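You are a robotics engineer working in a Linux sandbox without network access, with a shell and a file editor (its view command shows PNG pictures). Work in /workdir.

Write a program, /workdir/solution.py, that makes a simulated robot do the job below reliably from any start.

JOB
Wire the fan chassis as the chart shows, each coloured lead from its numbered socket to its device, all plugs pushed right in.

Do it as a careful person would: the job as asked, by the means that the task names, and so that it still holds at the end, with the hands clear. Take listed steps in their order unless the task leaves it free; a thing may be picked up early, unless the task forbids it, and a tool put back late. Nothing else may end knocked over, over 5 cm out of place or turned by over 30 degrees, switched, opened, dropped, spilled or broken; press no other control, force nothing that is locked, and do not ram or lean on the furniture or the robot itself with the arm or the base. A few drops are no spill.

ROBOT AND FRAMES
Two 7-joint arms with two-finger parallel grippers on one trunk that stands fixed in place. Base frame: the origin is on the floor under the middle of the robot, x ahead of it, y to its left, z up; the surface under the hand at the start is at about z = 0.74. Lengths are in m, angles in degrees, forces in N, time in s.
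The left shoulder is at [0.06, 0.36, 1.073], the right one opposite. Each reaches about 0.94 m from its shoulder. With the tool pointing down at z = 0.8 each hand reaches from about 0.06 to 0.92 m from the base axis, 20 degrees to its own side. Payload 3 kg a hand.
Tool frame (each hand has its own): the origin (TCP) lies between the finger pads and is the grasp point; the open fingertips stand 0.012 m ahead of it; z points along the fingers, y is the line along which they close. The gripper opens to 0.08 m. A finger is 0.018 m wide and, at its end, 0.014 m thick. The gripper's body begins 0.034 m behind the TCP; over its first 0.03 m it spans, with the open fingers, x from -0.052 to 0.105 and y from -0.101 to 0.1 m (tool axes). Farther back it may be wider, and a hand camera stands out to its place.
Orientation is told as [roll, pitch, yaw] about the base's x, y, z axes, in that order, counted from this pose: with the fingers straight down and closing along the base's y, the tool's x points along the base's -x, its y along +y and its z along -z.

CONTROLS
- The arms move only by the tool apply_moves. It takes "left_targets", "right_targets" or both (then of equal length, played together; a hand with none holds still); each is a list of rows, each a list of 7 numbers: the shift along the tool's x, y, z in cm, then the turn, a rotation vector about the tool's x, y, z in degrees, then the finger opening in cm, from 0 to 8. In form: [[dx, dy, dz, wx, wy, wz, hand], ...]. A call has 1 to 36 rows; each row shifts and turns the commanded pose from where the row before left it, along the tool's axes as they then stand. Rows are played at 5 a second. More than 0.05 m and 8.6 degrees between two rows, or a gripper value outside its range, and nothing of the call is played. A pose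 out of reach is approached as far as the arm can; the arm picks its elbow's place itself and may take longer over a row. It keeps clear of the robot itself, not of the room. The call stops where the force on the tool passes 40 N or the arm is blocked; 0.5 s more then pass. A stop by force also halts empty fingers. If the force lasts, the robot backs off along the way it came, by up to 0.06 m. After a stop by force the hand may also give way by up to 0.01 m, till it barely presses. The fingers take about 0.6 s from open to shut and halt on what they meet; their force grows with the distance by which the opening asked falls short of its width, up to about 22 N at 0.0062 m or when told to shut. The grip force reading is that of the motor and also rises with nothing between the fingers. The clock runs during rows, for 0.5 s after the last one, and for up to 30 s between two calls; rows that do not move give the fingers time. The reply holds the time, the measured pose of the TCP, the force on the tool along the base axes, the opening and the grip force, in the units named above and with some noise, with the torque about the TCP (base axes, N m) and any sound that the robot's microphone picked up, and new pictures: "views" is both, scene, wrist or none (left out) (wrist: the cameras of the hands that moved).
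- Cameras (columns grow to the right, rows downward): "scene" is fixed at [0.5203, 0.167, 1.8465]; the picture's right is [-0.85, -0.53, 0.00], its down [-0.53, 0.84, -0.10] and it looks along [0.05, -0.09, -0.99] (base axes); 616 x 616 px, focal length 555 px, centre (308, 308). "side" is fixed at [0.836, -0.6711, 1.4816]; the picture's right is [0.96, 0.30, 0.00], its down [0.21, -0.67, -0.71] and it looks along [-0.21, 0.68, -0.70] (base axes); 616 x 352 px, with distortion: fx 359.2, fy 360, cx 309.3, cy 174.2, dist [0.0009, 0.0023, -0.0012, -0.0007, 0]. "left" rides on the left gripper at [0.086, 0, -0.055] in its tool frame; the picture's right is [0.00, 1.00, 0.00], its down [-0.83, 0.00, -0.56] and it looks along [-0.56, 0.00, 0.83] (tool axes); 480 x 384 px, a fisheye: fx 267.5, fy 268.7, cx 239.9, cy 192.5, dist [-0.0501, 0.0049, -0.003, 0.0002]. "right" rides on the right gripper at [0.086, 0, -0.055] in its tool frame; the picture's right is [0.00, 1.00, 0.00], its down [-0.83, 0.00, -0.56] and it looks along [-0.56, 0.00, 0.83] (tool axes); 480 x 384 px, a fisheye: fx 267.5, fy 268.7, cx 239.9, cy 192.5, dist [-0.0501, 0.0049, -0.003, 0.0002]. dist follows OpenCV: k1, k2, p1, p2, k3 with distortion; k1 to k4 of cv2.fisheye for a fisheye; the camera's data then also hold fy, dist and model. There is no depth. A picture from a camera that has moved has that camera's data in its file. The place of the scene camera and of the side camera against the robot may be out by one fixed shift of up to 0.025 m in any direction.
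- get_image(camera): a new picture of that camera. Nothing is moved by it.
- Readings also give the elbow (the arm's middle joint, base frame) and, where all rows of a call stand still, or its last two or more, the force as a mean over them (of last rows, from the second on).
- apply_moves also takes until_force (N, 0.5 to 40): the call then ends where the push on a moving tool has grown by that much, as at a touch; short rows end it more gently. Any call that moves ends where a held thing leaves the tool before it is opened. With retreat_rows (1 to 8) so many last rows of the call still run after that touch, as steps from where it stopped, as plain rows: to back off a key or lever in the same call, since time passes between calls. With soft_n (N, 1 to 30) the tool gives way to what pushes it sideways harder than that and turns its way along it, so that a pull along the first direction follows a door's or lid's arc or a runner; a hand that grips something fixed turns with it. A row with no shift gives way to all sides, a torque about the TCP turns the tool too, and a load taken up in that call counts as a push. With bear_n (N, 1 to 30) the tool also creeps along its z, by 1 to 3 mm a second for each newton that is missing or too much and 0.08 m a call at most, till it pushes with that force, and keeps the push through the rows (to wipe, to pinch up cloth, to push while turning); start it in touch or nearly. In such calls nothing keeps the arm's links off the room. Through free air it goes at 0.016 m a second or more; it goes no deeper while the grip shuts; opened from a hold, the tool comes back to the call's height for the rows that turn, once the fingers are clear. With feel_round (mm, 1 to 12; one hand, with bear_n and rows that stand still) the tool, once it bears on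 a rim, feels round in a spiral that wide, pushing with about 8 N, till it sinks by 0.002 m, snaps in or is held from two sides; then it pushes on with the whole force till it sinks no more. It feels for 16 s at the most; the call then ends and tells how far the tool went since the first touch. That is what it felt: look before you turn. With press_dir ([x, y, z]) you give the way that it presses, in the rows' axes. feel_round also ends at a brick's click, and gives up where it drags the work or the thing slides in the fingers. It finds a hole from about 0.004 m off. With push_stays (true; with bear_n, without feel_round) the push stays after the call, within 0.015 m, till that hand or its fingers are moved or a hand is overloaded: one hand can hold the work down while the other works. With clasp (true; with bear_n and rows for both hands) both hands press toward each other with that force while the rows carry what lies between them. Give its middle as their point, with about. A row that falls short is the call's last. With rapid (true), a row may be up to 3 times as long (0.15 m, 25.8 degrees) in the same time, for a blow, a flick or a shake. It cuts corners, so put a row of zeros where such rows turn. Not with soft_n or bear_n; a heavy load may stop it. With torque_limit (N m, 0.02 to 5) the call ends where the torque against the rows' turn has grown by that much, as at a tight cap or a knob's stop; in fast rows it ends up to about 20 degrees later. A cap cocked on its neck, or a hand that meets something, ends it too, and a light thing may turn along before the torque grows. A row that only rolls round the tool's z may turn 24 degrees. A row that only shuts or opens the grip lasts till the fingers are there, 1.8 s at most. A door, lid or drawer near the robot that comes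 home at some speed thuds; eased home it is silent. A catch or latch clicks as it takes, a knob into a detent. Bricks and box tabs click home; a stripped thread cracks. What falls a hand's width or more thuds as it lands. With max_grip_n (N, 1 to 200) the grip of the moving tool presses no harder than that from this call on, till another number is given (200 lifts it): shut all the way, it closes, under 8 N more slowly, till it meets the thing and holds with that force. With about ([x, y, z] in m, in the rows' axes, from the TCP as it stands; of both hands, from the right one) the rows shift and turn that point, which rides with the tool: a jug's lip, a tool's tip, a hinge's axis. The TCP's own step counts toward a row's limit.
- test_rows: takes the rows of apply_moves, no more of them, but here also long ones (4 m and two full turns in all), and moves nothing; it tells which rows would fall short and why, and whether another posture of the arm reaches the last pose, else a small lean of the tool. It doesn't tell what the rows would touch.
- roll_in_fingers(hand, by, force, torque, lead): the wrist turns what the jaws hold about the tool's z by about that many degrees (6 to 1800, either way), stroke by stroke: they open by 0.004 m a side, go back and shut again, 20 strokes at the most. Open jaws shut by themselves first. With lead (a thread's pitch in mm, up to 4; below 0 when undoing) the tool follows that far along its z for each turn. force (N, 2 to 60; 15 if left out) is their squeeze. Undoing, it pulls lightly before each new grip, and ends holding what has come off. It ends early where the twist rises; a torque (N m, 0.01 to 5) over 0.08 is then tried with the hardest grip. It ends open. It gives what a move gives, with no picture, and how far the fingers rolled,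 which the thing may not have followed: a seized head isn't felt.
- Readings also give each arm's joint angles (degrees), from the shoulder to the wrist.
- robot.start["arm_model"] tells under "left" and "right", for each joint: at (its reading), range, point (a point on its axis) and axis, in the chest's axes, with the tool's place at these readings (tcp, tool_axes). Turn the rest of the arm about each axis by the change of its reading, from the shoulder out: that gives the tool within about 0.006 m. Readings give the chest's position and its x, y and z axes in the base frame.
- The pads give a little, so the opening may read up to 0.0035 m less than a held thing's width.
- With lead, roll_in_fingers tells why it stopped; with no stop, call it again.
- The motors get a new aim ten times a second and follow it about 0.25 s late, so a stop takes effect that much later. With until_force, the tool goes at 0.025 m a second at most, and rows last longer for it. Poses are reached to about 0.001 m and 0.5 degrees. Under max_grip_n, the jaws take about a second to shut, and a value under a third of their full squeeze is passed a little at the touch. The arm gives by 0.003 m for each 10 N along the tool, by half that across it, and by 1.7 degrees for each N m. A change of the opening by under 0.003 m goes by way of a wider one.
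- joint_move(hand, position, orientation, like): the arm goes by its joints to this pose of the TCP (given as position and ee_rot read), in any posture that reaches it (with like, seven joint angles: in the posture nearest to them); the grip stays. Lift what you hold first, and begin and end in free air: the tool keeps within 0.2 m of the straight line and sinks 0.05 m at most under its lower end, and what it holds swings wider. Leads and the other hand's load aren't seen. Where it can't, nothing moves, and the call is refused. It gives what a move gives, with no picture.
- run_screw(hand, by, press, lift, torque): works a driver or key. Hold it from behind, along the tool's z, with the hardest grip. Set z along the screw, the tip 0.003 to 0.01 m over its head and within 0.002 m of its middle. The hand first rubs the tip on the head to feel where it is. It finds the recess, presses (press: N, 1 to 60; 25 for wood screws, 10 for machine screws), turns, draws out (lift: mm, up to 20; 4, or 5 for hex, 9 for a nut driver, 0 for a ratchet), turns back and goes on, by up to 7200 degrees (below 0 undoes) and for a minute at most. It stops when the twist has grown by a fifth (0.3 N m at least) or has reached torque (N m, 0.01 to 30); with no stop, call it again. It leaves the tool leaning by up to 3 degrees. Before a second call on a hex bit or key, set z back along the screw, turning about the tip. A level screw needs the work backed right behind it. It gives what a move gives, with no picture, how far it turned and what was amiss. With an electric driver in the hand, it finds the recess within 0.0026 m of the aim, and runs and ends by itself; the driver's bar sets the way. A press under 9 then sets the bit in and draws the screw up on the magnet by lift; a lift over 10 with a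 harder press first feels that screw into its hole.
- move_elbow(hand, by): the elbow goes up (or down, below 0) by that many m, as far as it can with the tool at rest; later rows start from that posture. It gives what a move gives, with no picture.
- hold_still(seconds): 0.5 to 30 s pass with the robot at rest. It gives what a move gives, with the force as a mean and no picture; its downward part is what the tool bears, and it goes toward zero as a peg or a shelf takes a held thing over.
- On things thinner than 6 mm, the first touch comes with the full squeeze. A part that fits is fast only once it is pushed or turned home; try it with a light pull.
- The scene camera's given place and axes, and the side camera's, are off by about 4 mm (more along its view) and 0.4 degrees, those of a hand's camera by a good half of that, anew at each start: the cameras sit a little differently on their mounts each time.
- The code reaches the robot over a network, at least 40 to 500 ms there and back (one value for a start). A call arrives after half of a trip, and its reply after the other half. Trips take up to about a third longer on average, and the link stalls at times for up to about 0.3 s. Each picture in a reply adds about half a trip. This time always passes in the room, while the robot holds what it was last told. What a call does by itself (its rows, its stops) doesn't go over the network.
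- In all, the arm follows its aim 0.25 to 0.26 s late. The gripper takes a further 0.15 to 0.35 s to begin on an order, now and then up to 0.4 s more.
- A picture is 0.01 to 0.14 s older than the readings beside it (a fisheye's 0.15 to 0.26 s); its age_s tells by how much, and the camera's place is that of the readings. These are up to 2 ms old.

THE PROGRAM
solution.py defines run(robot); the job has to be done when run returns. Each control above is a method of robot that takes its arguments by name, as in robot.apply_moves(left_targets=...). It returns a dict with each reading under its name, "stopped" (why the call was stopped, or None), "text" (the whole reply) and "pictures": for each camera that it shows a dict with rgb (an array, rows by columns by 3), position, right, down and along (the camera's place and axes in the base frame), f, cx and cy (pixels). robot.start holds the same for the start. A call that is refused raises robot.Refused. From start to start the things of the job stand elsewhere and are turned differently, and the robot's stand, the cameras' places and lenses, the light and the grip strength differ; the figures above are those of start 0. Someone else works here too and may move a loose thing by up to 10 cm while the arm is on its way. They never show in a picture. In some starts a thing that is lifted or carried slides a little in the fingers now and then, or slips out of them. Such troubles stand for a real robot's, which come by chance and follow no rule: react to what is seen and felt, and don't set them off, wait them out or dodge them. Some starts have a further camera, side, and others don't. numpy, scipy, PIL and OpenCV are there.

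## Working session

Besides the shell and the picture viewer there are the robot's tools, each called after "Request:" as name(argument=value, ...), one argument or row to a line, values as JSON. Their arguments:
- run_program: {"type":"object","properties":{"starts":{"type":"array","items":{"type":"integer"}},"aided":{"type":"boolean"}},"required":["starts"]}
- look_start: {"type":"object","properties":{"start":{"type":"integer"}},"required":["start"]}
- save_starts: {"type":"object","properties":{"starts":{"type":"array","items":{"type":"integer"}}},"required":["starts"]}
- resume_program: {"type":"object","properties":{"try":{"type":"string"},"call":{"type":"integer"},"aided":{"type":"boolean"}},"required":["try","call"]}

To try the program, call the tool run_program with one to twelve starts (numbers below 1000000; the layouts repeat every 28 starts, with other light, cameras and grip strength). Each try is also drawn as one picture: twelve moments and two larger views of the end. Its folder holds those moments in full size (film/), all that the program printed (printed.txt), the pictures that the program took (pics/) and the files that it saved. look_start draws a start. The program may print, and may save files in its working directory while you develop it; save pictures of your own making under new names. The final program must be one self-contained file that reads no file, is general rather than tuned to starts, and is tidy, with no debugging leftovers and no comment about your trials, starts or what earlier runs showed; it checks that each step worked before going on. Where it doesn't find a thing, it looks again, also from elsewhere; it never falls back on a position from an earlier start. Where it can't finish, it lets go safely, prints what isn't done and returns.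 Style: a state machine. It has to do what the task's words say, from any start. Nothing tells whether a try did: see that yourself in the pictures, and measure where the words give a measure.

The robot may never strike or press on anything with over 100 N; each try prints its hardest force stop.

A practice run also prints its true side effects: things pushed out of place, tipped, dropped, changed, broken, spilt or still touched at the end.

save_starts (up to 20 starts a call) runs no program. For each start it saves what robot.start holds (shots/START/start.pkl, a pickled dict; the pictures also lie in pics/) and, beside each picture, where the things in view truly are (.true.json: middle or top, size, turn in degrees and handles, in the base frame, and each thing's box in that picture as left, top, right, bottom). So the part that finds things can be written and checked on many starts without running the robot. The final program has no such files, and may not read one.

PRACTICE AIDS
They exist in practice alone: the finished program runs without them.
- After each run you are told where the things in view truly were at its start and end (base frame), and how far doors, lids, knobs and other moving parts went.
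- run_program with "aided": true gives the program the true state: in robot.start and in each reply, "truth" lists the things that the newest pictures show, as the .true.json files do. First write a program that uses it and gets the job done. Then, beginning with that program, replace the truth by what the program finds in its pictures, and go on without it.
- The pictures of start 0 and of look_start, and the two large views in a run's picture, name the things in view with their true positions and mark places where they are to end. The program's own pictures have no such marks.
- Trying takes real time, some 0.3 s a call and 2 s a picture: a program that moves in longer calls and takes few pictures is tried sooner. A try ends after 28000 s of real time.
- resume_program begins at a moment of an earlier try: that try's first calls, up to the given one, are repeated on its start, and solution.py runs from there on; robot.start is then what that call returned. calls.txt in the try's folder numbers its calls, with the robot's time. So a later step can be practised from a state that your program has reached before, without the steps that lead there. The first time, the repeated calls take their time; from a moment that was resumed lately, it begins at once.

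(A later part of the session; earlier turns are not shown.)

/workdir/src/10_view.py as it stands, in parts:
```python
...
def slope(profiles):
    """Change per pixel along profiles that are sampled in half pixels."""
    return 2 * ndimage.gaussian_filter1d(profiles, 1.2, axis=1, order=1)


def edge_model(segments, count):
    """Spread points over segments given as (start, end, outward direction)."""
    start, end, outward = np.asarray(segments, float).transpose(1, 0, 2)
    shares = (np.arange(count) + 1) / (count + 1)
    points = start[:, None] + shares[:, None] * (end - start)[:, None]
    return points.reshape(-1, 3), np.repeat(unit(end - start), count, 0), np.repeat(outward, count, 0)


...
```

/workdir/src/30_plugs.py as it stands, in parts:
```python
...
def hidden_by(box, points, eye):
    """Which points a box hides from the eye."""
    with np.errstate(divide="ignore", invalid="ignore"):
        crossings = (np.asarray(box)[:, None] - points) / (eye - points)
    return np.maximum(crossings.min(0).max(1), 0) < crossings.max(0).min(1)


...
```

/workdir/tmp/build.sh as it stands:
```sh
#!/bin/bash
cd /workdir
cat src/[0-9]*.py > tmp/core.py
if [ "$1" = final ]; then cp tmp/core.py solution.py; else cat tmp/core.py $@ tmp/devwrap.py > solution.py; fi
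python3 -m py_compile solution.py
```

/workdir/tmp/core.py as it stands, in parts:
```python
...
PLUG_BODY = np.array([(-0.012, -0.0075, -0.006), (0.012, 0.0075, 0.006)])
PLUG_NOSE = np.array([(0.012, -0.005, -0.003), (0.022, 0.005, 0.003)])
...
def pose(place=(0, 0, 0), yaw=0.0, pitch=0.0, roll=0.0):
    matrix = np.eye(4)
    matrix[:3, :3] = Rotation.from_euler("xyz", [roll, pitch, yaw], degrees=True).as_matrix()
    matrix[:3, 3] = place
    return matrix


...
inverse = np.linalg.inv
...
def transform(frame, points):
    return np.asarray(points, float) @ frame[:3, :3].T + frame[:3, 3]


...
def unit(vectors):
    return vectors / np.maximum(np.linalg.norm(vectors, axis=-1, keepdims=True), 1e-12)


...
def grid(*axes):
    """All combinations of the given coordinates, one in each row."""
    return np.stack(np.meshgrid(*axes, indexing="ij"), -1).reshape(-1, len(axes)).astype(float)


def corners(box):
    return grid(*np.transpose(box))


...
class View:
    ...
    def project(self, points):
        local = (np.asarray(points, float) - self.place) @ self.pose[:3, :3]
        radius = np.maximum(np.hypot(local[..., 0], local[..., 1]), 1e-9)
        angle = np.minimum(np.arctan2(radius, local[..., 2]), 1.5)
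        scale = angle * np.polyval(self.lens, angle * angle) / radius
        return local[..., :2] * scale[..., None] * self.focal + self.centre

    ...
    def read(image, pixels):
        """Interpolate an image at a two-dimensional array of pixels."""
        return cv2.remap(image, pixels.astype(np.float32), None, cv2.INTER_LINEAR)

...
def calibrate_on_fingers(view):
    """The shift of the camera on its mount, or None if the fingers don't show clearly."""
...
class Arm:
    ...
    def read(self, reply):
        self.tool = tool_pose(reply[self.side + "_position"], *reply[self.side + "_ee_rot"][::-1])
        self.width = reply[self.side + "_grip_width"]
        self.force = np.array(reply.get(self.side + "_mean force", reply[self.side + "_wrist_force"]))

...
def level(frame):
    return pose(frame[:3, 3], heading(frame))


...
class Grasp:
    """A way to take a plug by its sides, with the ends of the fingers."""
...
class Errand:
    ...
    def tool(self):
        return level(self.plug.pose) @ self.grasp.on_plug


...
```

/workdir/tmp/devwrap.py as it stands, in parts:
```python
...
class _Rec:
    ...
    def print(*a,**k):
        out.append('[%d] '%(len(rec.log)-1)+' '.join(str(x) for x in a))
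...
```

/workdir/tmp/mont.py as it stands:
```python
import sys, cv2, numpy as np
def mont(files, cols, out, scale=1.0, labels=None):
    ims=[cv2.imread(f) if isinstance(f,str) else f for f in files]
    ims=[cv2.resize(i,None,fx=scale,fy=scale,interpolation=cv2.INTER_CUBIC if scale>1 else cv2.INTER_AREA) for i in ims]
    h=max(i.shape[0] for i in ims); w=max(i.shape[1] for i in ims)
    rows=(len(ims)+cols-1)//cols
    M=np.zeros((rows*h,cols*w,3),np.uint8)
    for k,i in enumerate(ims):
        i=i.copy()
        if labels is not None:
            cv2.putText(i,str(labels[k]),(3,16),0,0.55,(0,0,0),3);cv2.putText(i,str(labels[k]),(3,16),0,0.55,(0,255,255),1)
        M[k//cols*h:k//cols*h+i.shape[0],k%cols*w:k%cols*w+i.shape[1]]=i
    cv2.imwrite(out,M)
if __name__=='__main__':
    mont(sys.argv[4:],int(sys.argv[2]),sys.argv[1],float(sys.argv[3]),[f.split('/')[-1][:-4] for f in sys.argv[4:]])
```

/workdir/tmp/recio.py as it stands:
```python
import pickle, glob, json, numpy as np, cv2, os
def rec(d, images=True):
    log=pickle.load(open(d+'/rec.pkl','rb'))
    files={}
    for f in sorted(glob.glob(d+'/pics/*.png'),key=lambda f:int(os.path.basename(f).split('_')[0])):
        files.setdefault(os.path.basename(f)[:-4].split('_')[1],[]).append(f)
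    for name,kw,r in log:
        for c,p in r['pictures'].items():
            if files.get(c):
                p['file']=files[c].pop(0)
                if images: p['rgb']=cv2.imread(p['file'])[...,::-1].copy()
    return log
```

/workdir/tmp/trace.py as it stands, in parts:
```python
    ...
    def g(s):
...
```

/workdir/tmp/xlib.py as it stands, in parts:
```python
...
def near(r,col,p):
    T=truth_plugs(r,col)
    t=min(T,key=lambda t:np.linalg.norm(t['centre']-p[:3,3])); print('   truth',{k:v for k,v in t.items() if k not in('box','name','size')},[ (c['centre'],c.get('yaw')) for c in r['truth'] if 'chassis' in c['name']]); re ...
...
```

Request:
run_program(
  starts=[0,16],
  aided=true,
)

```text
start 0: the program ran to its end; ended at 528 s after 206 calls; force stops 0; side effects: none; picture: runs/012_start0/film.png
truly, at the start (base frame, m): red lead middle [0.56, 0.247, 0.743]; red plug middle [0.577, 0.404, 0.746], turned 2.0 degrees; red plug middle [0.534, 0.089, 0.746], turned 175.0 degrees; blue lead middle [0.592, -0.08, 0.743]; blue plug middle [0.597, 0.08, 0.746], turned -2.0 degrees; blue plug middle [0.586, -0.241, 0.746], turned 178.0 degrees; white lead middle [0.623, -0.228, 0.743]; white plug middle [0.664, -0.072, 0.746], turned -14.0 degrees; white plug middle [0.583, -0.384, 0.746], turned 165.0 degrees; yellow lead middle [0.672, 0.276, 0.743]; yellow plug middle [0.675, 0.437, 0.746], turned -1.0 degrees; yellow plug middle [0.67, 0.115, 0.746], turned 179.0 degrees; black lead middle [0.557, 0.328, 0.744]; black plug middle [0.535, 0.487, 0.746], turned 0.0 degrees; black plug middle [0.586, 0.169, 0.746], turned -175.0 degrees; fan chassis middle [0.811, 0.137, 0.787], turned -80.0 degrees
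truly, at the end (base frame, m): red lead middle [0.652, 0.206, 0.762]; red plug middle [0.719, 0.281, 0.78], turned -80.0 degrees; red plug middle [0.731, 0.206, 0.78], turned -79.0 degrees; blue lead middle [0.608, 0.309, 0.744]; blue plug middle [0.574, 0.465, 0.746], turned 0.0 degrees; blue plug middle [0.623, 0.151, 0.746], turned -177.0 degrees; white lead middle [0.67, 0.05, 0.751]; white plug middle [0.744, 0.135, 0.78], turned -80.0 degrees; white plug middle [0.755, -0.005, 0.754], turned -89.0 degrees; yellow lead middle [0.672, 0.276, 0.743]; yellow plug middle [0.675, 0.437, 0.746], turned -1.0 degrees; yellow plug middle [0.67, 0.115, 0.746], turned 178.0 degrees; black lead middle [0.683, -0.037, 0.754]; black plug middle [0.642, 0.114, 0.747], turned 1.0 degrees; black plug middle [0.787, -0.127, 0.779], turned -81.0 degrees; fan chassis middle [0.811, 0.137, 0.787], turned -80.0 degrees
[206] Not done: the black lead isn't in socket 5.
[206] 527s(0.0) finish w 79.9 hold [-5.6 -0.2  9.9] [ 0.1 -6.9 -0. ] F [-1. -0.  0.] 19,-24,-1 err [-181.4   27.9  191.3] 0 tilt 94

start 16: the program ran to its end; ended at 450 s after 199 calls; force stops 0; side effects: none; picture: runs/012_start16/film.png
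truly, at the start (base frame, m): red lead middle [0.622, 0.323, 0.743]; red plug middle [0.601, 0.482, 0.746], turned 8.0 degrees; red plug middle [0.644, 0.163, 0.746], turned -172.0 degrees; blue lead middle [0.564, -0.098, 0.743]; blue plug middle [0.543, 0.056, 0.746], turned -4.0 degrees; blue plug middle [0.612, -0.25, 0.746], turned -165.0 degrees; white lead middle [0.576, -0.163, 0.744]; white plug middle [0.596, -0.005, 0.746], turned -4.0 degrees; white plug middle [0.564, -0.322, 0.746], turned -178.0 degrees; yellow lead middle [0.65, 0.264, 0.743]; yellow plug middle [0.645, 0.425, 0.746], turned 2.0 degrees; yellow plug middle [0.655, 0.103, 0.746], turned -178.0 degrees; black lead middle [0.586, 0.262, 0.743]; black plug middle [0.582, 0.423, 0.746], turned 2.0 degrees; black plug middle [0.591, 0.101, 0.746], turned -179.0 degrees; fan chassis middle [0.786, 0.049, 0.787], turned -84.0 degrees
truly, at the end (base frame, m): red lead middle [0.623, 0.142, 0.763]; red plug middle [0.703, 0.199, 0.78], turned -84.0 degrees; red plug middle [0.711, 0.123, 0.78], turned -83.0 degrees; blue lead middle [0.628, 0.189, 0.772]; blue plug middle [0.692, 0.289, 0.781], turned -81.0 degrees; blue plug middle [0.709, 0.088, 0.78], turned -88.0 degrees; white lead middle [0.647, -0.033, 0.765]; white plug middle [0.718, 0.052, 0.78], turned -84.0 degrees; white plug middle [0.734, -0.085, 0.78], turned -84.0 degrees; yellow lead middle [0.653, -0.064, 0.769]; yellow plug middle [0.723, 0.016, 0.78], turned -84.0 degrees; yellow plug middle [0.74, -0.14, 0.78], turned -85.0 degrees; black lead middle [0.614, -0.153, 0.743]; black plug middle [0.575, 0.003, 0.746], turned 15.0 degrees; black plug middle [0.649, -0.311, 0.746], turned -168.0 degrees; fan chassis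 middle [0.786, 0.049, 0.787], turned -84.0 degrees
[199] Not done: the black lead isn't in socket FAN B.
[199] 450s(0.0) finish w 79.7 hold [-2.1 -0.1 11.6] [ -0.3 -11.4  -0.1] F [ 0. -0.  0.] 20,-24,-1 err [-106.4  -54.4  224. ] 87 tilt 90
```

```bash
cd /workdir; for d in $(ls -d runs/* | tail -2); do echo $d; wc $d/log.txt; done; cut -c1-260 runs/012_start0/log.txt | head -70
```

```text
runs/012_start0
  107  2430 14219 runs/012_start0/log.txt
runs/012_start16
  102  2353 13464 runs/012_start16/log.txt
[1] 2s(0.7) survey [0.7529 0.1362] 9.65 red:13,29,81(2.0) red:22,-1,-104(1.9) blu:23,-34,-100(1.9) blu:16,-3,78(1.9) whi:12,-19,66(1.7) whi:25,-49,-112(1.6) yel:9,-1,-102(1.9) yel:3,31,81(1.9) bla:16,38,79(2.0) bla:16,6,-94(1.9) in 
[1] 2s(0.1) choose blue 16,-3,78->FAN A left (6, 0, -15, 0.002, 0.0045) cost 0.6 z -0.7 [-1.3 -1.1] err [-2.1  0.9 -0.7] -0 tilt 90
[3] 8s(0.2) approach blue 16,-3,78->FAN A left (6, 0, -15, 0.002, 0.0045) cost 0.6 z -1.3 [-0.6 -1. ] err [ 1.1  0.9 -1.3] -0 tilt 90
[7] 16s(0.1) take w 14.3 hold [-2.3 -0.7  9.3] [ 0.3 -3.9  0.1] F [0. 0. 0.] 17,-3,63 err [ 0.6  1.3 -1.8] -1 tilt 90
[8] 22s(0.1) carry w 14.3 hold [ 1.2 -0.6  8.9] [ 0.2  3.9 -0.1] F [ 0.  0. -0.] 4,24,-0 err [-1.3  0.9 -1. ] -1 tilt 88
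[12] 30s(0.0) push w 14.3 hold [ 1.2 -0.6  8.9] [ 0.2  3.9 -0.1] F [1. 1. 0.] at [-29.8  -0.   30.5]
[14] 36s(0.2) lay_down w 14.3 hold [ 1.2 -0.6  8.9] [ 0.2  3.9 -0.1] F [0. 0. 1.] 12,43,86 err [-74.  187.4 -34. ] 85 tilt 88
[17] 43s(0.8) survey [0.753  0.1364] 9.75 red:13,29,82(1.9) red:22,-1,-104(1.9) blu:12,43,80(1.9) blu:18,11,-101(1.9) whi:13,-19,65(1.7) whi:26,-48,-111(1.6) yel:9,-1,-102(2.0) yel:3,31,80(1.9) bla:16,38,79(1.9) bla:16,6,-94(1.9) in 
[17] 43s(1.3) choose red 22,-1,-104->1 left (6, 0, 0, 0.002, 0.0045) cost 0.2 z -0.6 [1.9 1.5] err [-0.2  0.  -0.6] 0 tilt 90
[19] 51s(0.1) approach red 22,-1,-105->1 left (6, 0, 0, 0.002, 0.0045) cost 0.5 z -2.1 [ 1.6 -2.6] err [ 0.7 -0.1 -2.1] 0 tilt 90
[23] 59s(0.1) take w 14.3 hold [-0.5  0.4  9.5] [-0.2 -5.4 -0.1] F [-0.  0.  0.] 22,-1,-105 err [-0.1 -0.5 -0.6] 0 tilt 90
[24] 63s(0.1) carry w 14.3 hold [ 1.5 -0.6  9.3] [ 0.  -4.4  0.8] F [ 0. -0. -0.] 4,7,-0 err [-2.1  0.3 -0.2] -0 tilt 89
[26] 69s(0.0) push w 14.3 hold [ 1.5 -0.6  9.3] [ 0.  -4.4  0.8] F [-2. -0.  1.] at [-1.5 -0.7 -0. ] snap
[29] 76s(0.7) survey [0.7535 0.1359] 9.74 red:13,28,73(1.9) blu:12,43,80(2.0) blu:15,11,-97(1.6) whi:12,-19,68(1.7) whi:26,-48,-113(1.6) yel:3,31,81(2.0) yel:9,-1,-101(1.9) bla:16,38,89(2.0) bla:15,6,-103(1.9) in 1:-0.6
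[29] 76s(0.2) choose red 13,28,73->24 V left (6, 0, 0, 0.002, 0.0045) cost 0.9 z -0.1 [-0.6 -0.3] err [-1.4  0.3 -0.1] -1 tilt 90
[31] 83s(0.2) approach red 13,29,74->24 V left (6, 0, 0, 0.002, 0.0045) cost 0.8 z -0.6 [ 1.7 -0.5] err [-0.6  1.  -0.6] -0 tilt 90
[33] 87s(0.0) take w 23.8 hold [ 1.5 -0.6  9.3] [ 0.  -4.4  0.8] F [-0. -0.  2.] 13,28,73 err [-5.1  0.7  4.2] -1 tilt 90
[33] TAKE: the fingers came down on something
[35] 93s(0.6) survey [0.753  0.1361] 9.74 red:13,28,72(1.9) blu:12,43,78(2.0) blu:15,11,-98(1.7) whi:12,-19,66(1.7) whi:26,-48,-112(1.6) yel:9,-1,-102(1.9) yel:3,31,79(1.9) bla:16,38,89(1.9) bla:15,6,-102(1.9) in 1:-1.1
[35] 93s(0.2) choose red 13,28,72->24 V left (0, 0, 30, 0.006, 0.0045) cost 2.9 z -0.0 [-0.3 -0.1] err [-1.4  0.3 -0. ] -1 tilt 90
[37] 100s(0.3) approach red 13,29,74->24 V left (6, 0, 15, 0.006, 0.0045) cost 2.9 z -2.1 [-0.7 -0.3] err [ 0.8  0.8 -2.1] 1 tilt 90
[39] 104s(0.0) take w 29.0 hold [ 1.5 -0.6  9.3] [ 0.  -4.4  0.8] F [ 1. -1. -0.] 13,28,88 err [-7.8  1.1  3.3] 15 tilt 90
[39] TAKE: the fingers came down on something
[41] 109s(0.7) survey [0.7532 0.1362] 9.76 red:13,28,70(1.9) blu:12,43,78(2.0) blu:15,11,-99(1.7) whi:13,-19,65(1.8) whi:26,-48,-112(1.6) yel:9,-1,-102(1.9) yel:3,31,79(1.9) bla:16,38,90(1.9) bla:15,6,-103(1.9) in 1:-0.9
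[41] 109s(0.2) choose red 13,28,70->24 V left (6, 0, -15, 0.002, 0.0045) cost 5.2 z -0.0 [-1.  -0.1] err [-1.2  0.4 -0. ] -2 tilt 90
[43] 115s(0.4) approach red 13,29,72->24 V left (6, 0, -30, 0.002, 0.0045) cost 5.3 z -2.2 [-0.5 -0.9] err [ 1.4 -0.1 -2.2] -1 tilt 90
[47] 124s(0.1) take w 14.6 hold [-4.9 -1.2 10.8] [ 0.3 -6.7  0.3] F [ 0. -0.  0.] 13,29,41 err [ 0.2  0.5 -0.6] -1 tilt 92
[48] 127s(0.1) carry w 14.6 hold [-2.1 -0.5 11.6] [ 0.2 -2.2 -0.3] F [ 0.  0. -0.] 4,15,0 err [-0.9  0.2 -0.1] -1 tilt 93
[50] 134s(0.0) push w 14.6 hold [-2.1 -0.5 11.6] [ 0.2 -2.2 -0.3] F [ 0.  0. -1.] at [-1.1  0.4 -0.6] snap
[53] 140s(0.6) survey [0.7527 0.1358] 9.71 blu:12,40,82(1.9) blu:14,9,-117(1.7) whi:12,-19,65(1.9) whi:26,-48,-112(1.6) yel:9,-1,-101(1.9) yel:3,31,79(1.9) bla:16,35,97(2.0) bla:13,3,-102(1.9) in 1:-1.3 24 V:-1.8
[53] 140s(1.2) choose blue 14,9,-117->2 left (6, 0, 0, 0.002, 0.0045) cost 0.9 z -0.1 [-0.1  0.1] err [ 0.4 -0.6 -1.1] -3 tilt 85
[55] 147s(0.2) approach blue 14,9,-117->2 left (6, 0, 0, 0.002, 0.0045) cost 0.8 z -1.7 [-3.  2.] err [ 2.4 -0.2 -2.7] -4 tilt 85
[57] 151s(0.0) take w 23.5 hold [-2.1 -0.5 11.6] [ 0.2 -2.2 -0.3] F [ 1. -0.  0.] 14,9,-117 err [1.3 0.8 5.2] -3 tilt 85
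[57] TAKE: the fingers came down on something
[59] 158s(0.6) survey [0.7528 0.1361] 9.72 blu:12,40,82(1.9) blu:15,9,-115(1.5) whi:12,-19,65(1.7) whi:26,-48,-111(1.6) yel:9,-1,-102(1.9) yel:3,31,79(1.9) bla:16,35,101(1.9) bla:13,4,-102(1.8) in 1:-1.2 24 V:-1.8
[59] 158s(1.3) choose white 12,-19,65->3 left (0, 0, 0, 0.002, 0.0045) cost 0.5 z 0.6 [-0.1 -0.9] err [-2.1  1.2  0.6] -1 tilt 90
[61] 164s(0.2) approach white 12,-19,66->3 left (0, 0, 0, 0.002, 0.0045) cost 0.5 z 0.7 [-0.  -0.5] err [-1.1  1.3  0.7] -0 tilt 90
[65] 173s(0.1) take w 14.7 hold [-3.7 -1.3 12.7] [0.4 0.6 0.4] F [-0. -0.  0.] 12,-19,65 err [ 0.4  1.  -1.4] 0 tilt 90
[66] 178s(0.1) carry w 14.7 hold [-2.7 -0.6 12.1] [0.1 1.3 0.1] F [ 0. -0. -0.] 4,-0,1 err [-0.4  1.1 -0.6] -1 tilt 89
[69] 186s(0.0) push w 14.7 hold [-2.7 -0.6 12.1] [0.1 1.3 0.1] F [ 1.  1. -0.] at [ 0.7 -0.1  0. ] snap
[72] 193s(0.6) survey [0.7528 0.1359] 9.69 blu:12,40,82(1.9) blu:15,9,-117(1.7) whi:19,-23,-106(1.9) yel:3,31,80(1.9) yel:9,-1,-99(1.8) bla:16,35,101(2.0) bla:13,4,-101(1.9) in 1:-1.2 24 V:-1.7 3:-1.1
[72] 193s(0.0) choose white 19,-23,-106->TEMP left (6, 0, 0, 0.002, 0.0045) cost 0.3 z 0.0 [ 0.4 -1.1] err [ 1.5 -0.1  0. ] -0 tilt 90
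[74] 200s(0.2) approach white 18,-23,-106->TEMP left (6, 0, 0, 0.002, 0.0045) cost 0.5 z 0.1 [ 0.  -1.2] err [-1.3 -0.1  0.1] -0 tilt 90
[78] 209s(0.1) take w 14.2 hold [-5.1  0.7 13.4] [-0.3 -3.4 -0.3] F [ 0.  0. -0.] 19,-23,-106 err [ 2.6 -1.  -1.1] -0 tilt 90
[79] 213s(0.1) carry w 14.2 hold [-1.3 -0.3 13.1] [-0.   3.8  0.5] F [ 0. -1. -1.] 5,-14,-1 err [ 0.6  0.  -0.2] -0 tilt 88
[83] 221s(0.0) push w 14.1 hold [-1.3 -0.3 13.1] [-0.   3.8  0.5] F [-0.  0. -1.] at [-29.2  -0.1  28.5]
[85] 228s(0.2) lay_down w 14.1 hold [-1.3 -0.3 13.1] [-0.   3.8  0.5] F [-1. -0.  1.] 15,-5,-85 err [-105.1   86.6  -34.1] -84 tilt 88
[88] 235s(0.7) survey [0.7533 0.1362] 9.75 blu:12,40,82(2.0) blu:15,9,-116(1.4) whi:17,-6,-65(1.8) yel:3,31,80(1.9) yel:9,-1,-102(1.9) bla:16,36,102(1.9) bla:13,4,-101(1.6) in 1:-0.7 24 V:-1.3 3:-0.5
[88] 235s(0.0) choose white 17,-6,-65->TEMP left (6, 0, 0, 0.002, 0.0045) cost 0.3 z -0.9 [0.9 0.5] err [ 0.6 -0.7 -0.9] 0 tilt 90
[90] 242s(0.2) approach white 17,-6,-65->TEMP left (6, 0, 0, 0.002, 0.0045) cost 0.3 z 0.6 [-1.2  0.4] err [-1.9 -0.4  0.6] -0 tilt 90
[94] 250s(0.1) take w 14.1 hold [-7.4  0.4 13.8] [-0.2  0.4 -0.4] F [-0.  0. -0.] 16,-6,-64 err [ 2.4 -0.2 -1.7] 0 tilt 90
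[95] 254s(0.1) carry w 14.1 hold [-4.2 -0.3 12.5] [0.1 9.4 0.4] F [-0. -0. -1.] 5,-14,-1 err [1.5 0.2 1.1] -0 tilt 84
[99] 260s(0.0) push w 14.1 hold [-4.2 -0.3 12.5] [0.1 9.4 0.4] F [-0. -0. -0.] at [-30.6  -0.6  30.4] REACH
[101] 266s(0.2) lay_down w 14.1 hold [-4.2 -0.3 12.5] [0.1 9.4 0.4] F [-0. -0.  1.] 12,-7,-85 err [-73.1  65.7 -31.3] -85 tilt 84
[104] 274s(0.6) survey [0.7532 0.1361] 9.69 blu:12,40,83(1.9) blu:15,9,-117(1.7) whi:12,-8,-45(1.8) yel:3,31,81(2.0) yel:9,-1,-101(1.9) bla:16,35,102(1.9) bla:13,4,-102(1.6) in 1:-0.8 24 V:-1.3 3:-0.6
[104] 274s(0.0) choose white 12,-8,-45->TEMP left (6, 0, 0, 0.002, 0.0045) cost 0.3 z -0.8 [-2.4  0.2] err [ 1.3 -2.  -0.8] -0 tilt 90
[106] 281s(0.2) approach white 12,-7,-45->TEMP left (6, 0, 0, 0.002, 0.0045) cost 0.3 z 0.6 [-0.4 -1.3] err [-1.4 -0.1  0.6] -0 tilt 90
[110] 290s(0.1) take w 14.7 hold [-5.   0.2 11.5] [-0.2  3.3 -0.3] F [-0.  0.  0.] 12,-7,-45 err [ 1.3 -0.5 -0.7] 0 tilt 90
[112] 295s(0.2) lay_down w 14.7 hold [-5.   0.2 11.5] [-0.2  3.3 -0.3] F [-1.  1.  0.] 15,-5,-85 err [-34.2  -3.6 -60.1] -41 tilt 90
[115] 302s(0.8) survey [0.7524 0.1362] 9.64 blu:12,40,82(2.0) blu:15,9,-117(1.5) whi:15,-5,-64(1.8) yel:3,31,81(1.9) yel:9,-1,-102(1.8) bla:16,35,100(2.0) bla:13,4,-101(1.7) in 1:-1.5 24 V:-1.9 3:-1.4
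[115] 302s(0.0) choose white 15,-5,-64->TEMP left (6, 0, 0, 0.002, 0.0045) cost 0.4 z -1.1 [-2.8 -0.8] err [ 0.6 -1.7 -1.1] 0 tilt 90
[117] 308s(0.2) approach white 15,-5,-65->TEMP left (6, 0, 0, 0.002, 0.0045) cost 0.3 z 0.8 [-0.   0.6] err [-0.7 -0.4  0.8] -0 tilt 90
[121] 316s(0.1) take w 14.4 hold [-1.6  0.3 11.5] [-0.3  1.9  0.3] F [ 0. -0. -0.] 15,-5,-65 err [ 0.2 -0.  -0.7] -0 tilt 91
[122] 320s(0.1) carry w 14.4 hold [ 1.1 -0.   9.5] [-0.1 11.2  0.9] F [ 0.  0. -0.] 4,-14,-1 err [-0.6  0.2  1.9] -0 tilt 84
[126] 326s(0.0) push w 14.4 hold [ 1.1 -0.   9.5] [-0.1 11.2  0.9] F [0. 0. 0.] at [-29.1   0.6  28.4] REACH REACH
[128] 332s(0.2) lay_down w 14.4 hold [ 1.1 -0.   9.5] [-0.1 11.2  0.9] F [0. 0. 1.] 12,-5,-85 err [-77.5  87.6 -29.3] -85 tilt 84
[131] 339s(0.8) survey [0.7536 0.1356] 9.74 blu:12,40,83(2.0) blu:15,9,-117(1.6) whi:12,-5,-52(1.9) yel:3,31,80(2.0) yel:9,-1,-102(1.9) bla:16,35,102(2.0) bla:13,4,-101(1.8) in 1:-0.5 24 V:-1.1 3:-0.3
[131] 339s(0.0) choose white 12,-5,-52->TEMP left (6, 0, 0, 0.002, 0.0045) cost 0.3 z -1.1 [-2.  -0.2] err [ 1.1 -1.9 -1.1] -1 tilt 90
[133] 345s(0.2) approach white 12,-5,-51->TEMP left (6, 0, 0, 0.002, 0.0045) cost 0.3 z 0.9 [-0.3 -0.6] err [-1.8 -0.6  0.9] -0 tilt 90
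[137] 353s(0.1) take w 14.3 hold [-4.3  0.2 12.7] [-0.1  0.1  0.1] F [-0. -0. -0.] 12,-5,-51 err [ 0.9 -0.1 -0.6] -0 tilt 90
```

```bash
cd /workdir && cat > tmp/dv.py <<'E'
from core import *
import core, re, glob, sys, os
from recio import rec
from mont import mont
np.set_printoptions(precision=1,suppress=True,linewidth=200)
class Run:
    def __init__(s,name):
        s.d='runs/'+name; s.L=rec(s.d,False); s.lines=open(s.d+'/log.txt').read().split('\n'); s.arms={x:Arm(x,s.L[0][2]) for x in('left','right')}
        for x,a in s.arms.items(): a.mount=calibrate_on_fingers(s.view(0,x))
    def view(s,i,side=None):
        r=s.L[i][2]; side=side or [x for x in r['pictures'] if x in s.arms][0]; p=r['pictures'][side]
        a=s.arms[side]; a.read(r); return a.view({'pictures':{side:{**p,'rgb':cv2.imread(p['file'])[...,::-1].copy()}}})
    def calls(s,state):
        return [int(m[1]) for l in s.lines if (m:=re.match(r'\[(\d+)\] \S+ '+state+' ',l)) and s.L[int(m[1])][2]['pictures']]
    def truth(s,i,near,colour=None):
        T=[t for t in s.L[i][2].get('truth',[]) if t['name'].endswith((colour or '')+' plug')]
        t=min(T,key=lambda t:np.linalg.norm(t['centre']-near[:3,3]))
        return t['name'].split()[0],pose(t['centre'],t['yaw']+90,t['tilt']-90)@pose((-0.001,0,0))
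def draw_box(im,view,frame,box,k,o,col=(0,255,255)):
    c=corners(box); p=(view.project(transform(frame,c))-o+0.5)*k-0.5
    for i in range(8):
        for j in range(i):
            if (c[i]!=c[j]).sum()==1: cv2.line(im,tuple(np.rint(p[i]).astype(int)),tuple(np.rint(p[j]).astype(int)),col,1)
def crop(view,centre,half,k):
    o=np.rint(centre).astype(int)-half; im=cv2.copyMakeBorder(view.rgb[...,::-1].astype(np.uint8),200,200,200,200,0)
    return cv2.resize(im[o[1]+200:o[1]+200+2*half,o[0]+200:o[0]+200+2*half],None,fx=k,fy=k,interpolation=cv2.INTER_CUBIC),o
E
cat > tmp/t12.py <<'E'
from dv import *
ims=[];lab=[]
for n in ('012_start0','012_start16'):
    R=Run(n)
    for i in R.calls('carry'):
        v=R.view(i); col,t=R.truth(i,v.tool); im,o=crop(v,v.project(v.tool[:3,3]),60,2.4); ims.append(im); lab.append(f'{n[9:]} {i}')
mont(ims[:20],5,'tmp/m.png',1,lab)
E
python3 tmp/t12.py
```

```text
(no output)
```

View /workdir/tmp/m.png

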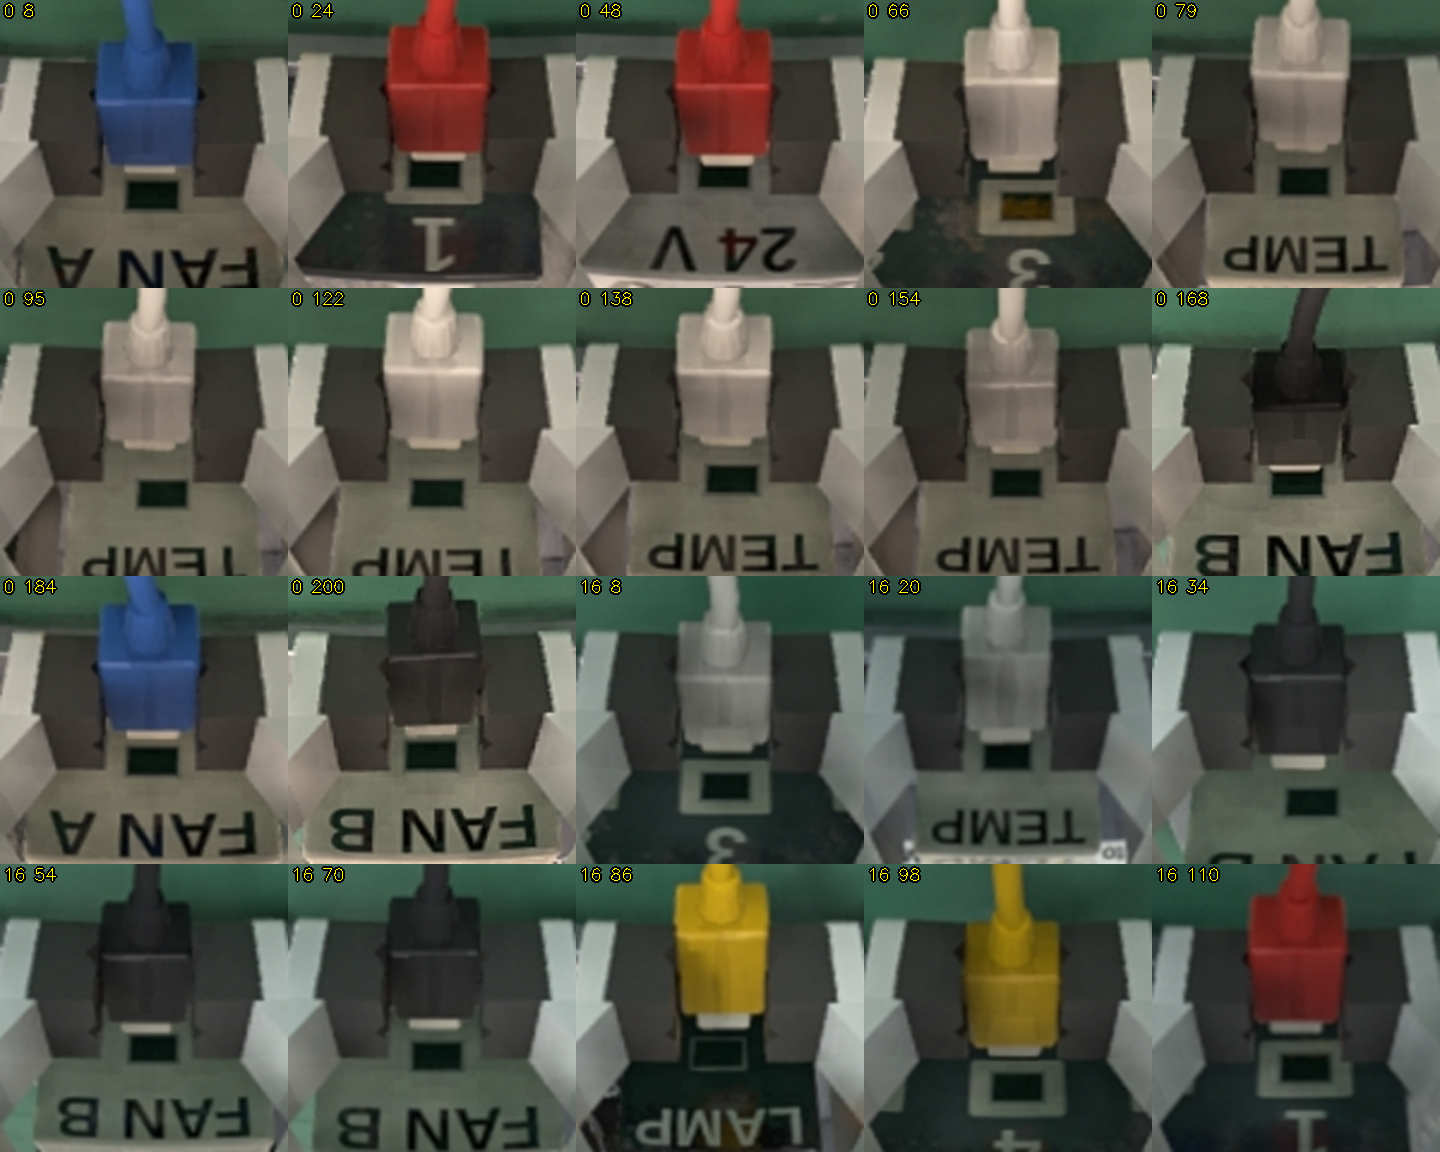

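```bash
cd /workdir && cat >> src/30_plugs.py <<'E'
def rims():
    """The edges of a plug that the hand's camera sees from behind: points, outward steps, contrasts.

    The contrast is 1 where the outer side is the paler one, -1 where it is the darker, else 0.
    """
    segments, contrasts = [], []
    for sign in (-1, 1):
        for start, end, outward, contrast in (
                ((-12, 4.0, -6), (-12, 7.0, -6), (0, 0, -1), 0),   # lower rear edge
                ((12, 0.0, 6), (12, 4.0, 6), (1, 0, 0), 1),        # upper front edge, before the nose
                ((12, 5.5, 6), (12, 7.0, 6), (1, 0, 0), 0),        # the same, beside the nose
                ((22, 0.0, 3), (22, 4.0, 3), (1, 0, 0), -1),       # tip of the nose
                ((-12, 7.5, -6), (-12, 7.5, 2), (0, 1, 0), 0),     # upright rear edge
                ((-10, 7.5, 6), (12, 7.5, 6), (0, 1, 0), 0)):      # upper side edge
            mirror = np.array([1, sign, 1])
            segments.append([0.001 * mirror * start, 0.001 * mirror * end, mirror * outward])
            contrasts.append(contrast)
    points, _, outward = edge_model(segments, 5)
    return points.reshape(-1, 5, 3), outward[::5], np.array(contrasts)


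def fit_held_plug(view, colour, guess):
    """Fit a plug that is flat between the pads, where it can only slide and pivot.

    Returns its pose and the share of its edges that the picture confirms.
    """
    points, outward, contrasts = rims()
    offsets = np.arange(-24, 24.1, 0.5)
    doubt = np.array([0.003, 0.0006, 0.002, 5.0])
    edges = np.arange(len(points))

    def placed(change):
        x, y, z, pitch = change * doubt
        return guess @ pose((x, y, z), pitch=pitch)

    change = np.zeros(4)
    for span in (2.5, 0.6, 0.2):
        frame = placed(change)
        pixels = view.project(transform(frame, points))
        normals = unit(pixels[:, -1] - pixels[:, 0])[:, ::-1] * (1, -1)
        beyond = view.project(transform(frame, points[:, 2] + 1e-4 * outward)) - pixels[:, 2]
        normals *= np.sign((beyond * normals).sum(1, keepdims=True))
        profiles = np.mean([view.read(view.rgb, row[:, None] + offsets[:, None] * normals[:, None])
                            for row in pixels.transpose(1, 0, 2)], 0)
        strengths = np.where(contrasts[:, None], contrasts[:, None] * slope(profiles.min(2)),
                             np.sqrt((slope(profiles) ** 2).mean(2)))
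        strengths = np.maximum(strengths, 0) / (np.maximum(strengths, 0) + 8)
        nose_hidden = hidden_by(PLUG_BODY, points[3] - (0.001, 0, 0), transform(inverse(frame), view.place)).any()
        used = (contrasts == 0) | (not nose_hidden) & ((contrasts < 0) | (colour != "white"))
        rates = [((view.project(transform(placed(change + step), points[:, 2])) - pixels[:, 2]) * normals).sum(1)
                 for step in 0.01 * np.eye(4)]
        fine, coarse = np.linspace(-span, span, 21), np.linspace(-span, span, 7)
        steps = grid(fine, coarse, fine, fine[::2])
        moved = steps @ rates / 0.01
        support = np.array([np.interp(moved[:, edge], offsets, strengths[edge]) for edge in edges[used]])
        scores = support.sum(0) - 0.06 * ((change + steps) ** 2).sum(1)
        best = int(np.argmax(scores))
        change = change + steps[best]
    return placed(change), float(np.mean(support[:, best] > 0.3))


E
tmp/build.sh tmp/trace.py; cat > tmp/t13.py <<'E'
from dv import *
import time
ims=[];lab=[]
for n in sys.argv[1:]:
    R=Run(n)
    for l in R.lines:
        if m:=re.match(r'\[(\d+)\] \S+ approach (\w+) .*(left|right) \((.*?)\)',l): g=Grasp(*eval(m[4])); col=m[2]; H=g.holding
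        if (m:=re.match(r'\[(\d+)\] \S+ (take|carry) ',l)) and R.L[int(m[1])][2]['pictures']:
            i=int(m[1]); v=R.view(i); _,t=R.truth(i,v.tool,col); t0=time.time()
            f,q=fit_held_plug(v,col,v.tool@inverse(H)); H=inverse(f)@v.tool; t0=time.time()-t0
            e=inverse(level(t))@f; pt=Rotation.from_matrix(f[:3,:3]).as_euler('xyz',degrees=True)[1]
            s=''
            if m[2]=='take':
                z0=R.L[i-1][2][v.side+'_position'][2]; s='zerr %.1f nose %.1f'%(1000*(f[2,3]-(v.tool[2,3]-z0)-0.746),1000*(transform(f,(0.022,0,0))[2]-(v.tool[2,3]-z0)-0.746))
            print(n[9:],i,m[2],col,g.pitch,1000*e[:3,3],'y %.1f'%(1000*H[1,3]),'pitch %.1f true %.0f'%(pt,Rotation.from_matrix(t[:3,:3]).as_euler('xyz',degrees=True)[1]),'%.2f'%q,s)
            im,o=crop(v,v.project(v.tool[:3,3])-(0,15),45,3.2)
            for b in (PLUG_BODY,PLUG_NOSE): draw_box(im,v,f,b,3.2,o)
            ims.append(im); lab.append(f'{n[9:]} {i}')
print(t0); mont(ims[:20],5,'tmp/m.png',1,lab)
E
python3 tmp/t13.py 012_start0 012_start16
```

```text
0 7 take blue 6 [ 4.7  1.2 -3.4] y -0.6 pitch 0.1 true 0 1.00 zerr -2.9 nose -2.9
0 8 carry blue 6 [ 3.8  0.7 -2.1] y -0.4 pitch 2.6 true -2 1.00 
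0 23 take red 6 [ 4.3 -0.7 -2.6] y 0.5 pitch -0.3 true 0 1.00 zerr -2.5 nose -2.4
0 24 carry red 6 [ 4.1  0.2 -2.9] y -0.5 pitch 0.4 true -1 1.00 
0 47 take red 6 [ 3.4  0.4 -2.5] y -1.0 pitch -2.0 true 2 1.00 zerr -1.4 nose -0.7
0 48 carry red 6 [ 3.5  0.1 -1.9] y -0.5 pitch -2.9 true 3 1.00 
0 65 take white 0 [ 1.4  1.1 -1.6] y -1.2 pitch 1.6 true 0 1.00 zerr -1.0 nose -1.6
0 66 carry white 0 [ 1.6  1.  -1.6] y -0.5 pitch 1.2 true -1 1.00 
0 78 take white 6 [ 2.  -0.8 -1.9] y 0.4 pitch 0.9 true 0 1.00 zerr -1.2 nose -1.5
0 79 carry white 6 [ 2.4  0.1 -1.7] y -0.4 pitch 3.0 true -2 1.00 
0 94 take white 6 [ 1.3  0.1 -1.1] y -0.0 pitch 2.5 true 0 1.00 zerr -0.5 nose -1.4
0 95 carry white 6 [ 2.4  0.3 -1.4] y -0.3 pitch 7.0 true -6 1.00 
0 110 take white 6 [ 1.5 -0.7 -0.9] y 0.2 pitch 1.6 true 0 1.00 zerr -0.6 nose -1.3
0 121 take white 6 [ 2.3  0.1 -1.8] y 0.1 pitch 0.6 true 1 1.00 zerr -1.3 nose -1.5
0 122 carry white 6 [ 2.5  0.2 -1.8] y -0.1 pitch 6.9 true -6 1.00 
0 137 take white 6 [ 1.  -0.  -0.9] y 0.1 pitch 1.3 true 0 1.00 zerr -0.5 nose -1.0
0 138 carry white 6 [ 2.1  0.2 -2.4] y -0.3 pitch 6.2 true -6 1.00 
0 153 take white 6 [ 1.3  0.  -0.9] y -0.4 pitch 1.4 true 0 1.00 zerr -0.9 nose -1.4
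0 154 carry white 6 [ 2.   0.3 -1.8] y -0.4 pitch 3.5 true -3 1.00 
0 167 take black 6 [-0.4  0.2 -1.1] y -0.5 pitch 2.7 true -1 1.00 zerr -0.4 nose -1.5
0 168 carry black 6 [ 1.9  0.3 -1.9] y -0.7 pitch 2.8 true -2 1.00 
0 183 take blue 6 [ 4.6  0.6 -2.9] y -1.0 pitch -0.3 true 0 1.00 zerr -2.3 nose -2.2
0 184 carry blue 6 [ 3.   0.3 -2.4] y -0.5 pitch 2.0 true -2 1.00 
0 199 take black 6 [ 1.3  0.3 -1.5] y -0.1 pitch 1.3 true 0 0.83 zerr -1.5 nose -2.0
0 200 carry black 6 [ 4.4 -0.5 -3.8] y 0.0 pitch 0.4 true -1 1.00 
16 7 take white 6 [ 1.1  0.2 -1.3] y -0.1 pitch 1.1 true 0 1.00 zerr -0.6 nose -1.0
16 8 carry white 6 [ 2.5  0.4 -2.1] y -0.4 pitch 3.7 true -3 1.00 
16 19 take white 6 [ 0.2 -1.  -0.4] y 0.8 pitch 2.2 true 0 1.00 zerr -0.1 nose -1.0
16 20 carry white 6 [ 1.1 -0.4 -1.1] y 0.3 pitch -6.2 true 8 1.00 
16 33 take black 0 [ 3.3 -0.2 -3.3] y 0.4 pitch 0.0 true 0 0.92 zerr -3.1 nose -3.1
16 34 carry black 0 [ 4.4  0.4 -3.5] y -0.1 pitch 1.9 true -2 1.00 
16 53 take black 6 [ 2.4 -0.7 -2.2] y 0.2 pitch 0.9 true 0 0.92 zerr -2.0 nose -2.3
16 54 carry black 6 [ 4.  -0.6 -3.9] y 0.3 pitch 0.4 true -1 0.92 
16 69 take black 6 [ 3.2 -0.2 -2.7] y 0.1 pitch 0.8 true 0 0.92 zerr -2.8 nose -3.1
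16 70 carry black 6 [ 4.   0.1 -3.1] y 0.1 pitch 1.7 true -1 0.83 
16 85 take yellow 6 [ 0.9  0.7 -1.2] y 0.4 pitch -0.6 true 2 1.00 zerr -0.4 nose -0.1
16 86 carry yellow 6 [ 2.7 -0.2 -2.3] y 0.2 pitch -0.3 true 1 1.00 
16 97 take yellow 6 [ 3.5 -0.1 -2.6] y -0.0 pitch -2.5 true 3 1.00 zerr -1.7 nose -0.8
16 98 carry yellow 6 [ 2.7  0.3 -2.8] y -0.3 pitch 3.2 true -3 1.00 
16 109 take red 6 [ 3.8 -0.3 -2. ] y 0.5 pitch 0.2 true 0 1.00 zerr -2.2 nose -2.3
16 110 carry red 6 [ 3.7 -0.1 -2.7] y 0.2 pitch 1.0 true -1 1.00 
16 121 take red 6 [ 3.9  0.4 -1.8] y -0.2 pitch 1.0 true -1 1.00 zerr -1.5 nose -1.9
16 122 carry red 6 [ 3.2 -0.1 -2.4] y 0.3 pitch 1.9 true -1 1.00 
16 133 take blue 0 [ 4.9  0.4 -3.7] y -0.1 pitch -1.1 true 0 1.00 zerr -3.9 nose -3.5
16 134 carry blue 0 [ 3.5 -0.  -4.2] y 0.1 pitch -1.3 true 1 1.00 
16 149 take blue 6 [ 3.3 -0.6 -2.9] y 0.7 pitch -1.0 true 1 1.00 zerr -2.3 nose -1.9
16 150 carry blue 6 [ 5.1 -0.8  1.3] y 0.4 pitch -3.3 true 18 0.83 
16 163 take blue 0 [ 4.5  0.4 -3.1] y -0.1 pitch -1.1 true 0 1.00 zerr -3.2 nose -2.7
16 164 carry blue 0 [ 3.4 -0.6 -3.5] y 0.4 pitch 1.9 true -3 1.00 
16 179 take blue 6 [ 3.  -0.2 -1.6] y -0.3 pitch -0.1 true 1 1.00 zerr -1.5 nose -1.5
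16 180 carry blue 6 [ 3.5 -0.1 -2.6] y 0.1 pitch 1.9 true -2 1.00 
16 189 take blue 14 [ 3.9  0.2 -2.3] y -0.2 pitch 0.1 true 0 1.00 zerr -2.0 nose -2.1
16 190 carry blue 14 [ 4.2 -0.3 -2.5] y -0.1 pitch -0.7 true -1 1.00 
0.024370431900024414
```

```bash
cd /workdir && python3 - <<'E'
p='src/30_plugs.py'; s=open(p).read()
a=s.index('                ((-12, 4.0, -6)'); b=s.index('            mirror = ')
s=s[:a]+'''                ((-11.7, 4.0, -5.7), (-11.7, 6.8, -5.7), (0, 0, -1), 0),  # lower rear edge
                ((11.7, 0.0, 5.7), (11.7, 4.0, 5.7), (1, 0, 0), 1),       # upper front edge, before the nose
                ((11.7, 5.5, 5.7), (11.7, 6.8, 5.7), (1, 0, 0), 0),       # the same, beside the nose
                ((21.7, 0.0, 2.8), (21.7, 4.0, 2.8), (1, 0, 0), -1),      # tip of the nose
                ((-11.7, 7.25, -5.5), (-11.7, 7.25, 2.0), (0, 1, 0), 0),  # upright rear edge
                ((-10.0, 7.25, 5.7), (11.0, 7.25, 5.7), (0, 1, 0), 0)):   # upper side edge
'''+s[b:]
s=s.replace("doubt = np.array([0.003, 0.0006, 0.002, 5.0])","doubt = np.array([0.003, 0.0006, 0.002, 10.0])").replace("grid(fine, coarse, fine, fine[::2])","grid(fine, coarse, fine, fine)")
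open(p,'w').write(s)
E
sed -i "s/t\['tilt'\]-90/90-t['tilt']/" tmp/dv.py
tmp/build.sh tmp/trace.py; python3 tmp/t13.py 012_start0 012_start16 | awk '{printf "%s%s", $0, (NR%2?" || ":"\n")}' | sed 's/pitch //g; s/true //g; s/  */ /g; s/carry/c/g; s/take/t/g'
```

```text
0 7 t blue 6 [ 2. 1.4 -1.9] y -0.7 0.1 0 1.00 zerr -1.4 nose -1.4 || 0 8 c blue 6 [ 0.7 0.7 -0.3] y -0.4 2.6 2 1.00 
0 23 t red 6 [ 1.6 -0.6 -1.1] y 0.5 -0.5 0 1.00 zerr -1.0 nose -0.9 || 0 24 c red 6 [ 1.4 0.2 -1.4] y -0.5 0.2 1 1.00 
0 47 t red 6 [ 0.8 0.5 -0.9] y -1.1 -2.0 -2 1.00 zerr 0.0 nose 0.8 || 0 48 c red 6 [0.1 0.2 0.1] y -0.5 -2.9 -3 1.00 
0 65 t white 0 [-0.8 1. -0.1] y -1.2 1.0 0 1.00 zerr 0.5 nose 0.1 || 0 66 c white 0 [-1.1 1.1 0.4] y -0.5 1.2 1 1.00 
0 78 t white 6 [-0.8 -0.8 -0.3] y 0.4 0.5 0 1.00 zerr 0.4 nose 0.2 || 0 79 c white 6 [-0.5 0.2 0.2] y -0.5 3.2 2 1.00 
0 94 t white 6 [-0.2 0.1 -0.3] y 0.0 1.2 0 1.00 zerr 0.3 nose -0.2 || 0 95 c white 6 [-0.1 0.4 -0. ] y -0.4 6.4 6 1.00 
0 110 t white 6 [-1.1 -0.5 0.5] y 0.1 1.0 0 1.00 zerr 0.8 nose 0.4 || 0 121 t white 6 [-0.5 0.2 -0.3] y 0.0 -0.0 -1 1.00 zerr 0.2 nose 0.2
0 122 c white 6 [-0.1 0.3 -0.1] y -0.2 6.4 6 1.00 || 0 137 t white 6 [-1.8 -0. 0.7] y 0.1 1.2 0 1.00 zerr 1.1 nose 0.6
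0 138 c white 6 [-1.3 0.4 -0.1] y -0.4 6.7 6 1.00 || 0 153 t white 6 [-1. 0.1 0.4] y -0.4 0.7 0 1.00 zerr 0.4 nose 0.1
0 154 c white 6 [-0.7 0.3 -0.3] y -0.4 3.4 3 1.00 || 0 167 t black 6 [-1.9 0. -0.1] y -0.3 2.7 1 1.00 zerr 0.6 nose -0.4
0 168 c black 6 [-1.6 0.3 -0.1] y -0.6 2.8 2 1.00 || 0 183 t blue 6 [ 2.7 0.8 -2. ] y -1.1 -1.5 0 1.00 zerr -1.4 nose -0.8
0 184 c blue 6 [ 0.1 0.5 -0.7] y -0.6 2.1 2 1.00 || 0 199 t black 6 [ 0. 0.4 -0.8] y -0.2 0.1 0 0.92 zerr -0.8 nose -0.8
0 200 c black 6 [ 1.9 -0.5 -2.3] y 0.0 -0.1 1 0.92 || 16 7 t white 6 [-1. 0.3 -0.2] y -0.3 0.5 0 1.00 zerr 0.5 nose 0.3
16 8 c white 6 [-0.4 0.5 -0.4] y -0.4 3.7 3 1.00 || 16 19 t white 6 [-1.8 -1. 0.8] y 0.8 1.8 0 1.00 zerr 1.1 nose 0.4
16 20 c white 6 [-1.8 -0.5 0.7] y 0.3 -6.6 -8 1.00 || 16 33 t black 0 [ 2.6 0.1 -3. ] y -0.0 -1.8 0 0.83 zerr -2.8 nose -2.1
16 34 c black 0 [ 1.4 0.5 -1.2] y -0.2 2.0 2 1.00 || 16 53 t black 6 [-0.7 -0.8 -0.4] y 0.2 0.7 0 0.92 zerr -0.2 nose -0.4
16 54 c black 6 [ 0.4 -0.5 -1.7] y 0.2 0.2 1 0.83 || 16 69 t black 6 [ 0.1 -0.3 -0.8] y 0.1 0.7 0 0.92 zerr -0.9 nose -1.1
16 70 c black 6 [ 0.6 0.2 -1. ] y -0.0 2.2 1 0.83 || 16 85 t yellow 6 [-1. 0.6 0. ] y 0.2 -1.2 -2 1.00 zerr 0.8 nose 1.2
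16 86 c yellow 6 [-0.6 -0.2 0.1] y 0.2 -0.3 -1 1.00 || 16 97 t yellow 6 [ 1.2 -0.1 -1.2] y -0.1 -2.7 -3 1.00 zerr -0.5 nose 0.6
16 98 c yellow 6 [-0.1 0.4 -1. ] y -0.4 3.4 3 1.00 || 16 109 t red 6 [ 1.5 -0.3 -0.6] y 0.5 -0.6 0 1.00 zerr -0.8 nose -0.5
16 110 c red 6 [ 1.2 -0.1 -1.1] y 0.2 0.8 1 1.00 || 16 121 t red 6 [ 1.5 0.3 -0.4] y -0.1 0.9 1 1.00 zerr -0.1 nose -0.4
16 122 c red 6 [ 0.1 -0.1 -0.4] y 0.3 1.8 1 1.00 || 16 133 t blue 0 [ 2.7 0.4 -2.1] y -0.1 -2.4 0 1.00 zerr -2.3 nose -1.4
16 134 c blue 0 [ 1.4 -0.1 -2.5] y 0.1 -2.6 -1 1.00 || 16 149 t blue 6 [ 1.6 -0.6 -1.8] y 0.7 -2.2 -1 1.00 zerr -1.2 nose -0.4
16 150 c blue 6 [ 2.9 -0.9 3.4] y 0.4 -5.2 -18 0.83 || 16 163 t blue 0 [ 2.5 0.4 -1.5] y -0.1 -1.2 0 1.00 zerr -1.6 nose -1.1
16 164 c blue 0 [ 0.7 -0.6 -1.4] y 0.4 1.8 3 1.00 || 16 179 t blue 6 [ 1.2 -0.2 -0.6] y -0.3 -0.7 -1 1.00 zerr -0.5 nose -0.2
16 180 c blue 6 [ 0.6 -0.1 -0.6] y 0.1 1.9 2 1.00 || 16 189 t blue 14 [0.5 0.1 1.5] y -0.2 -15.4 0 1.00 zerr 1.8 nose 7.6
16 190 c blue 14 [-1.4 -0.2 0.1] y -0.2 -0.1 1 0.92 || 0.05565953254699707
```

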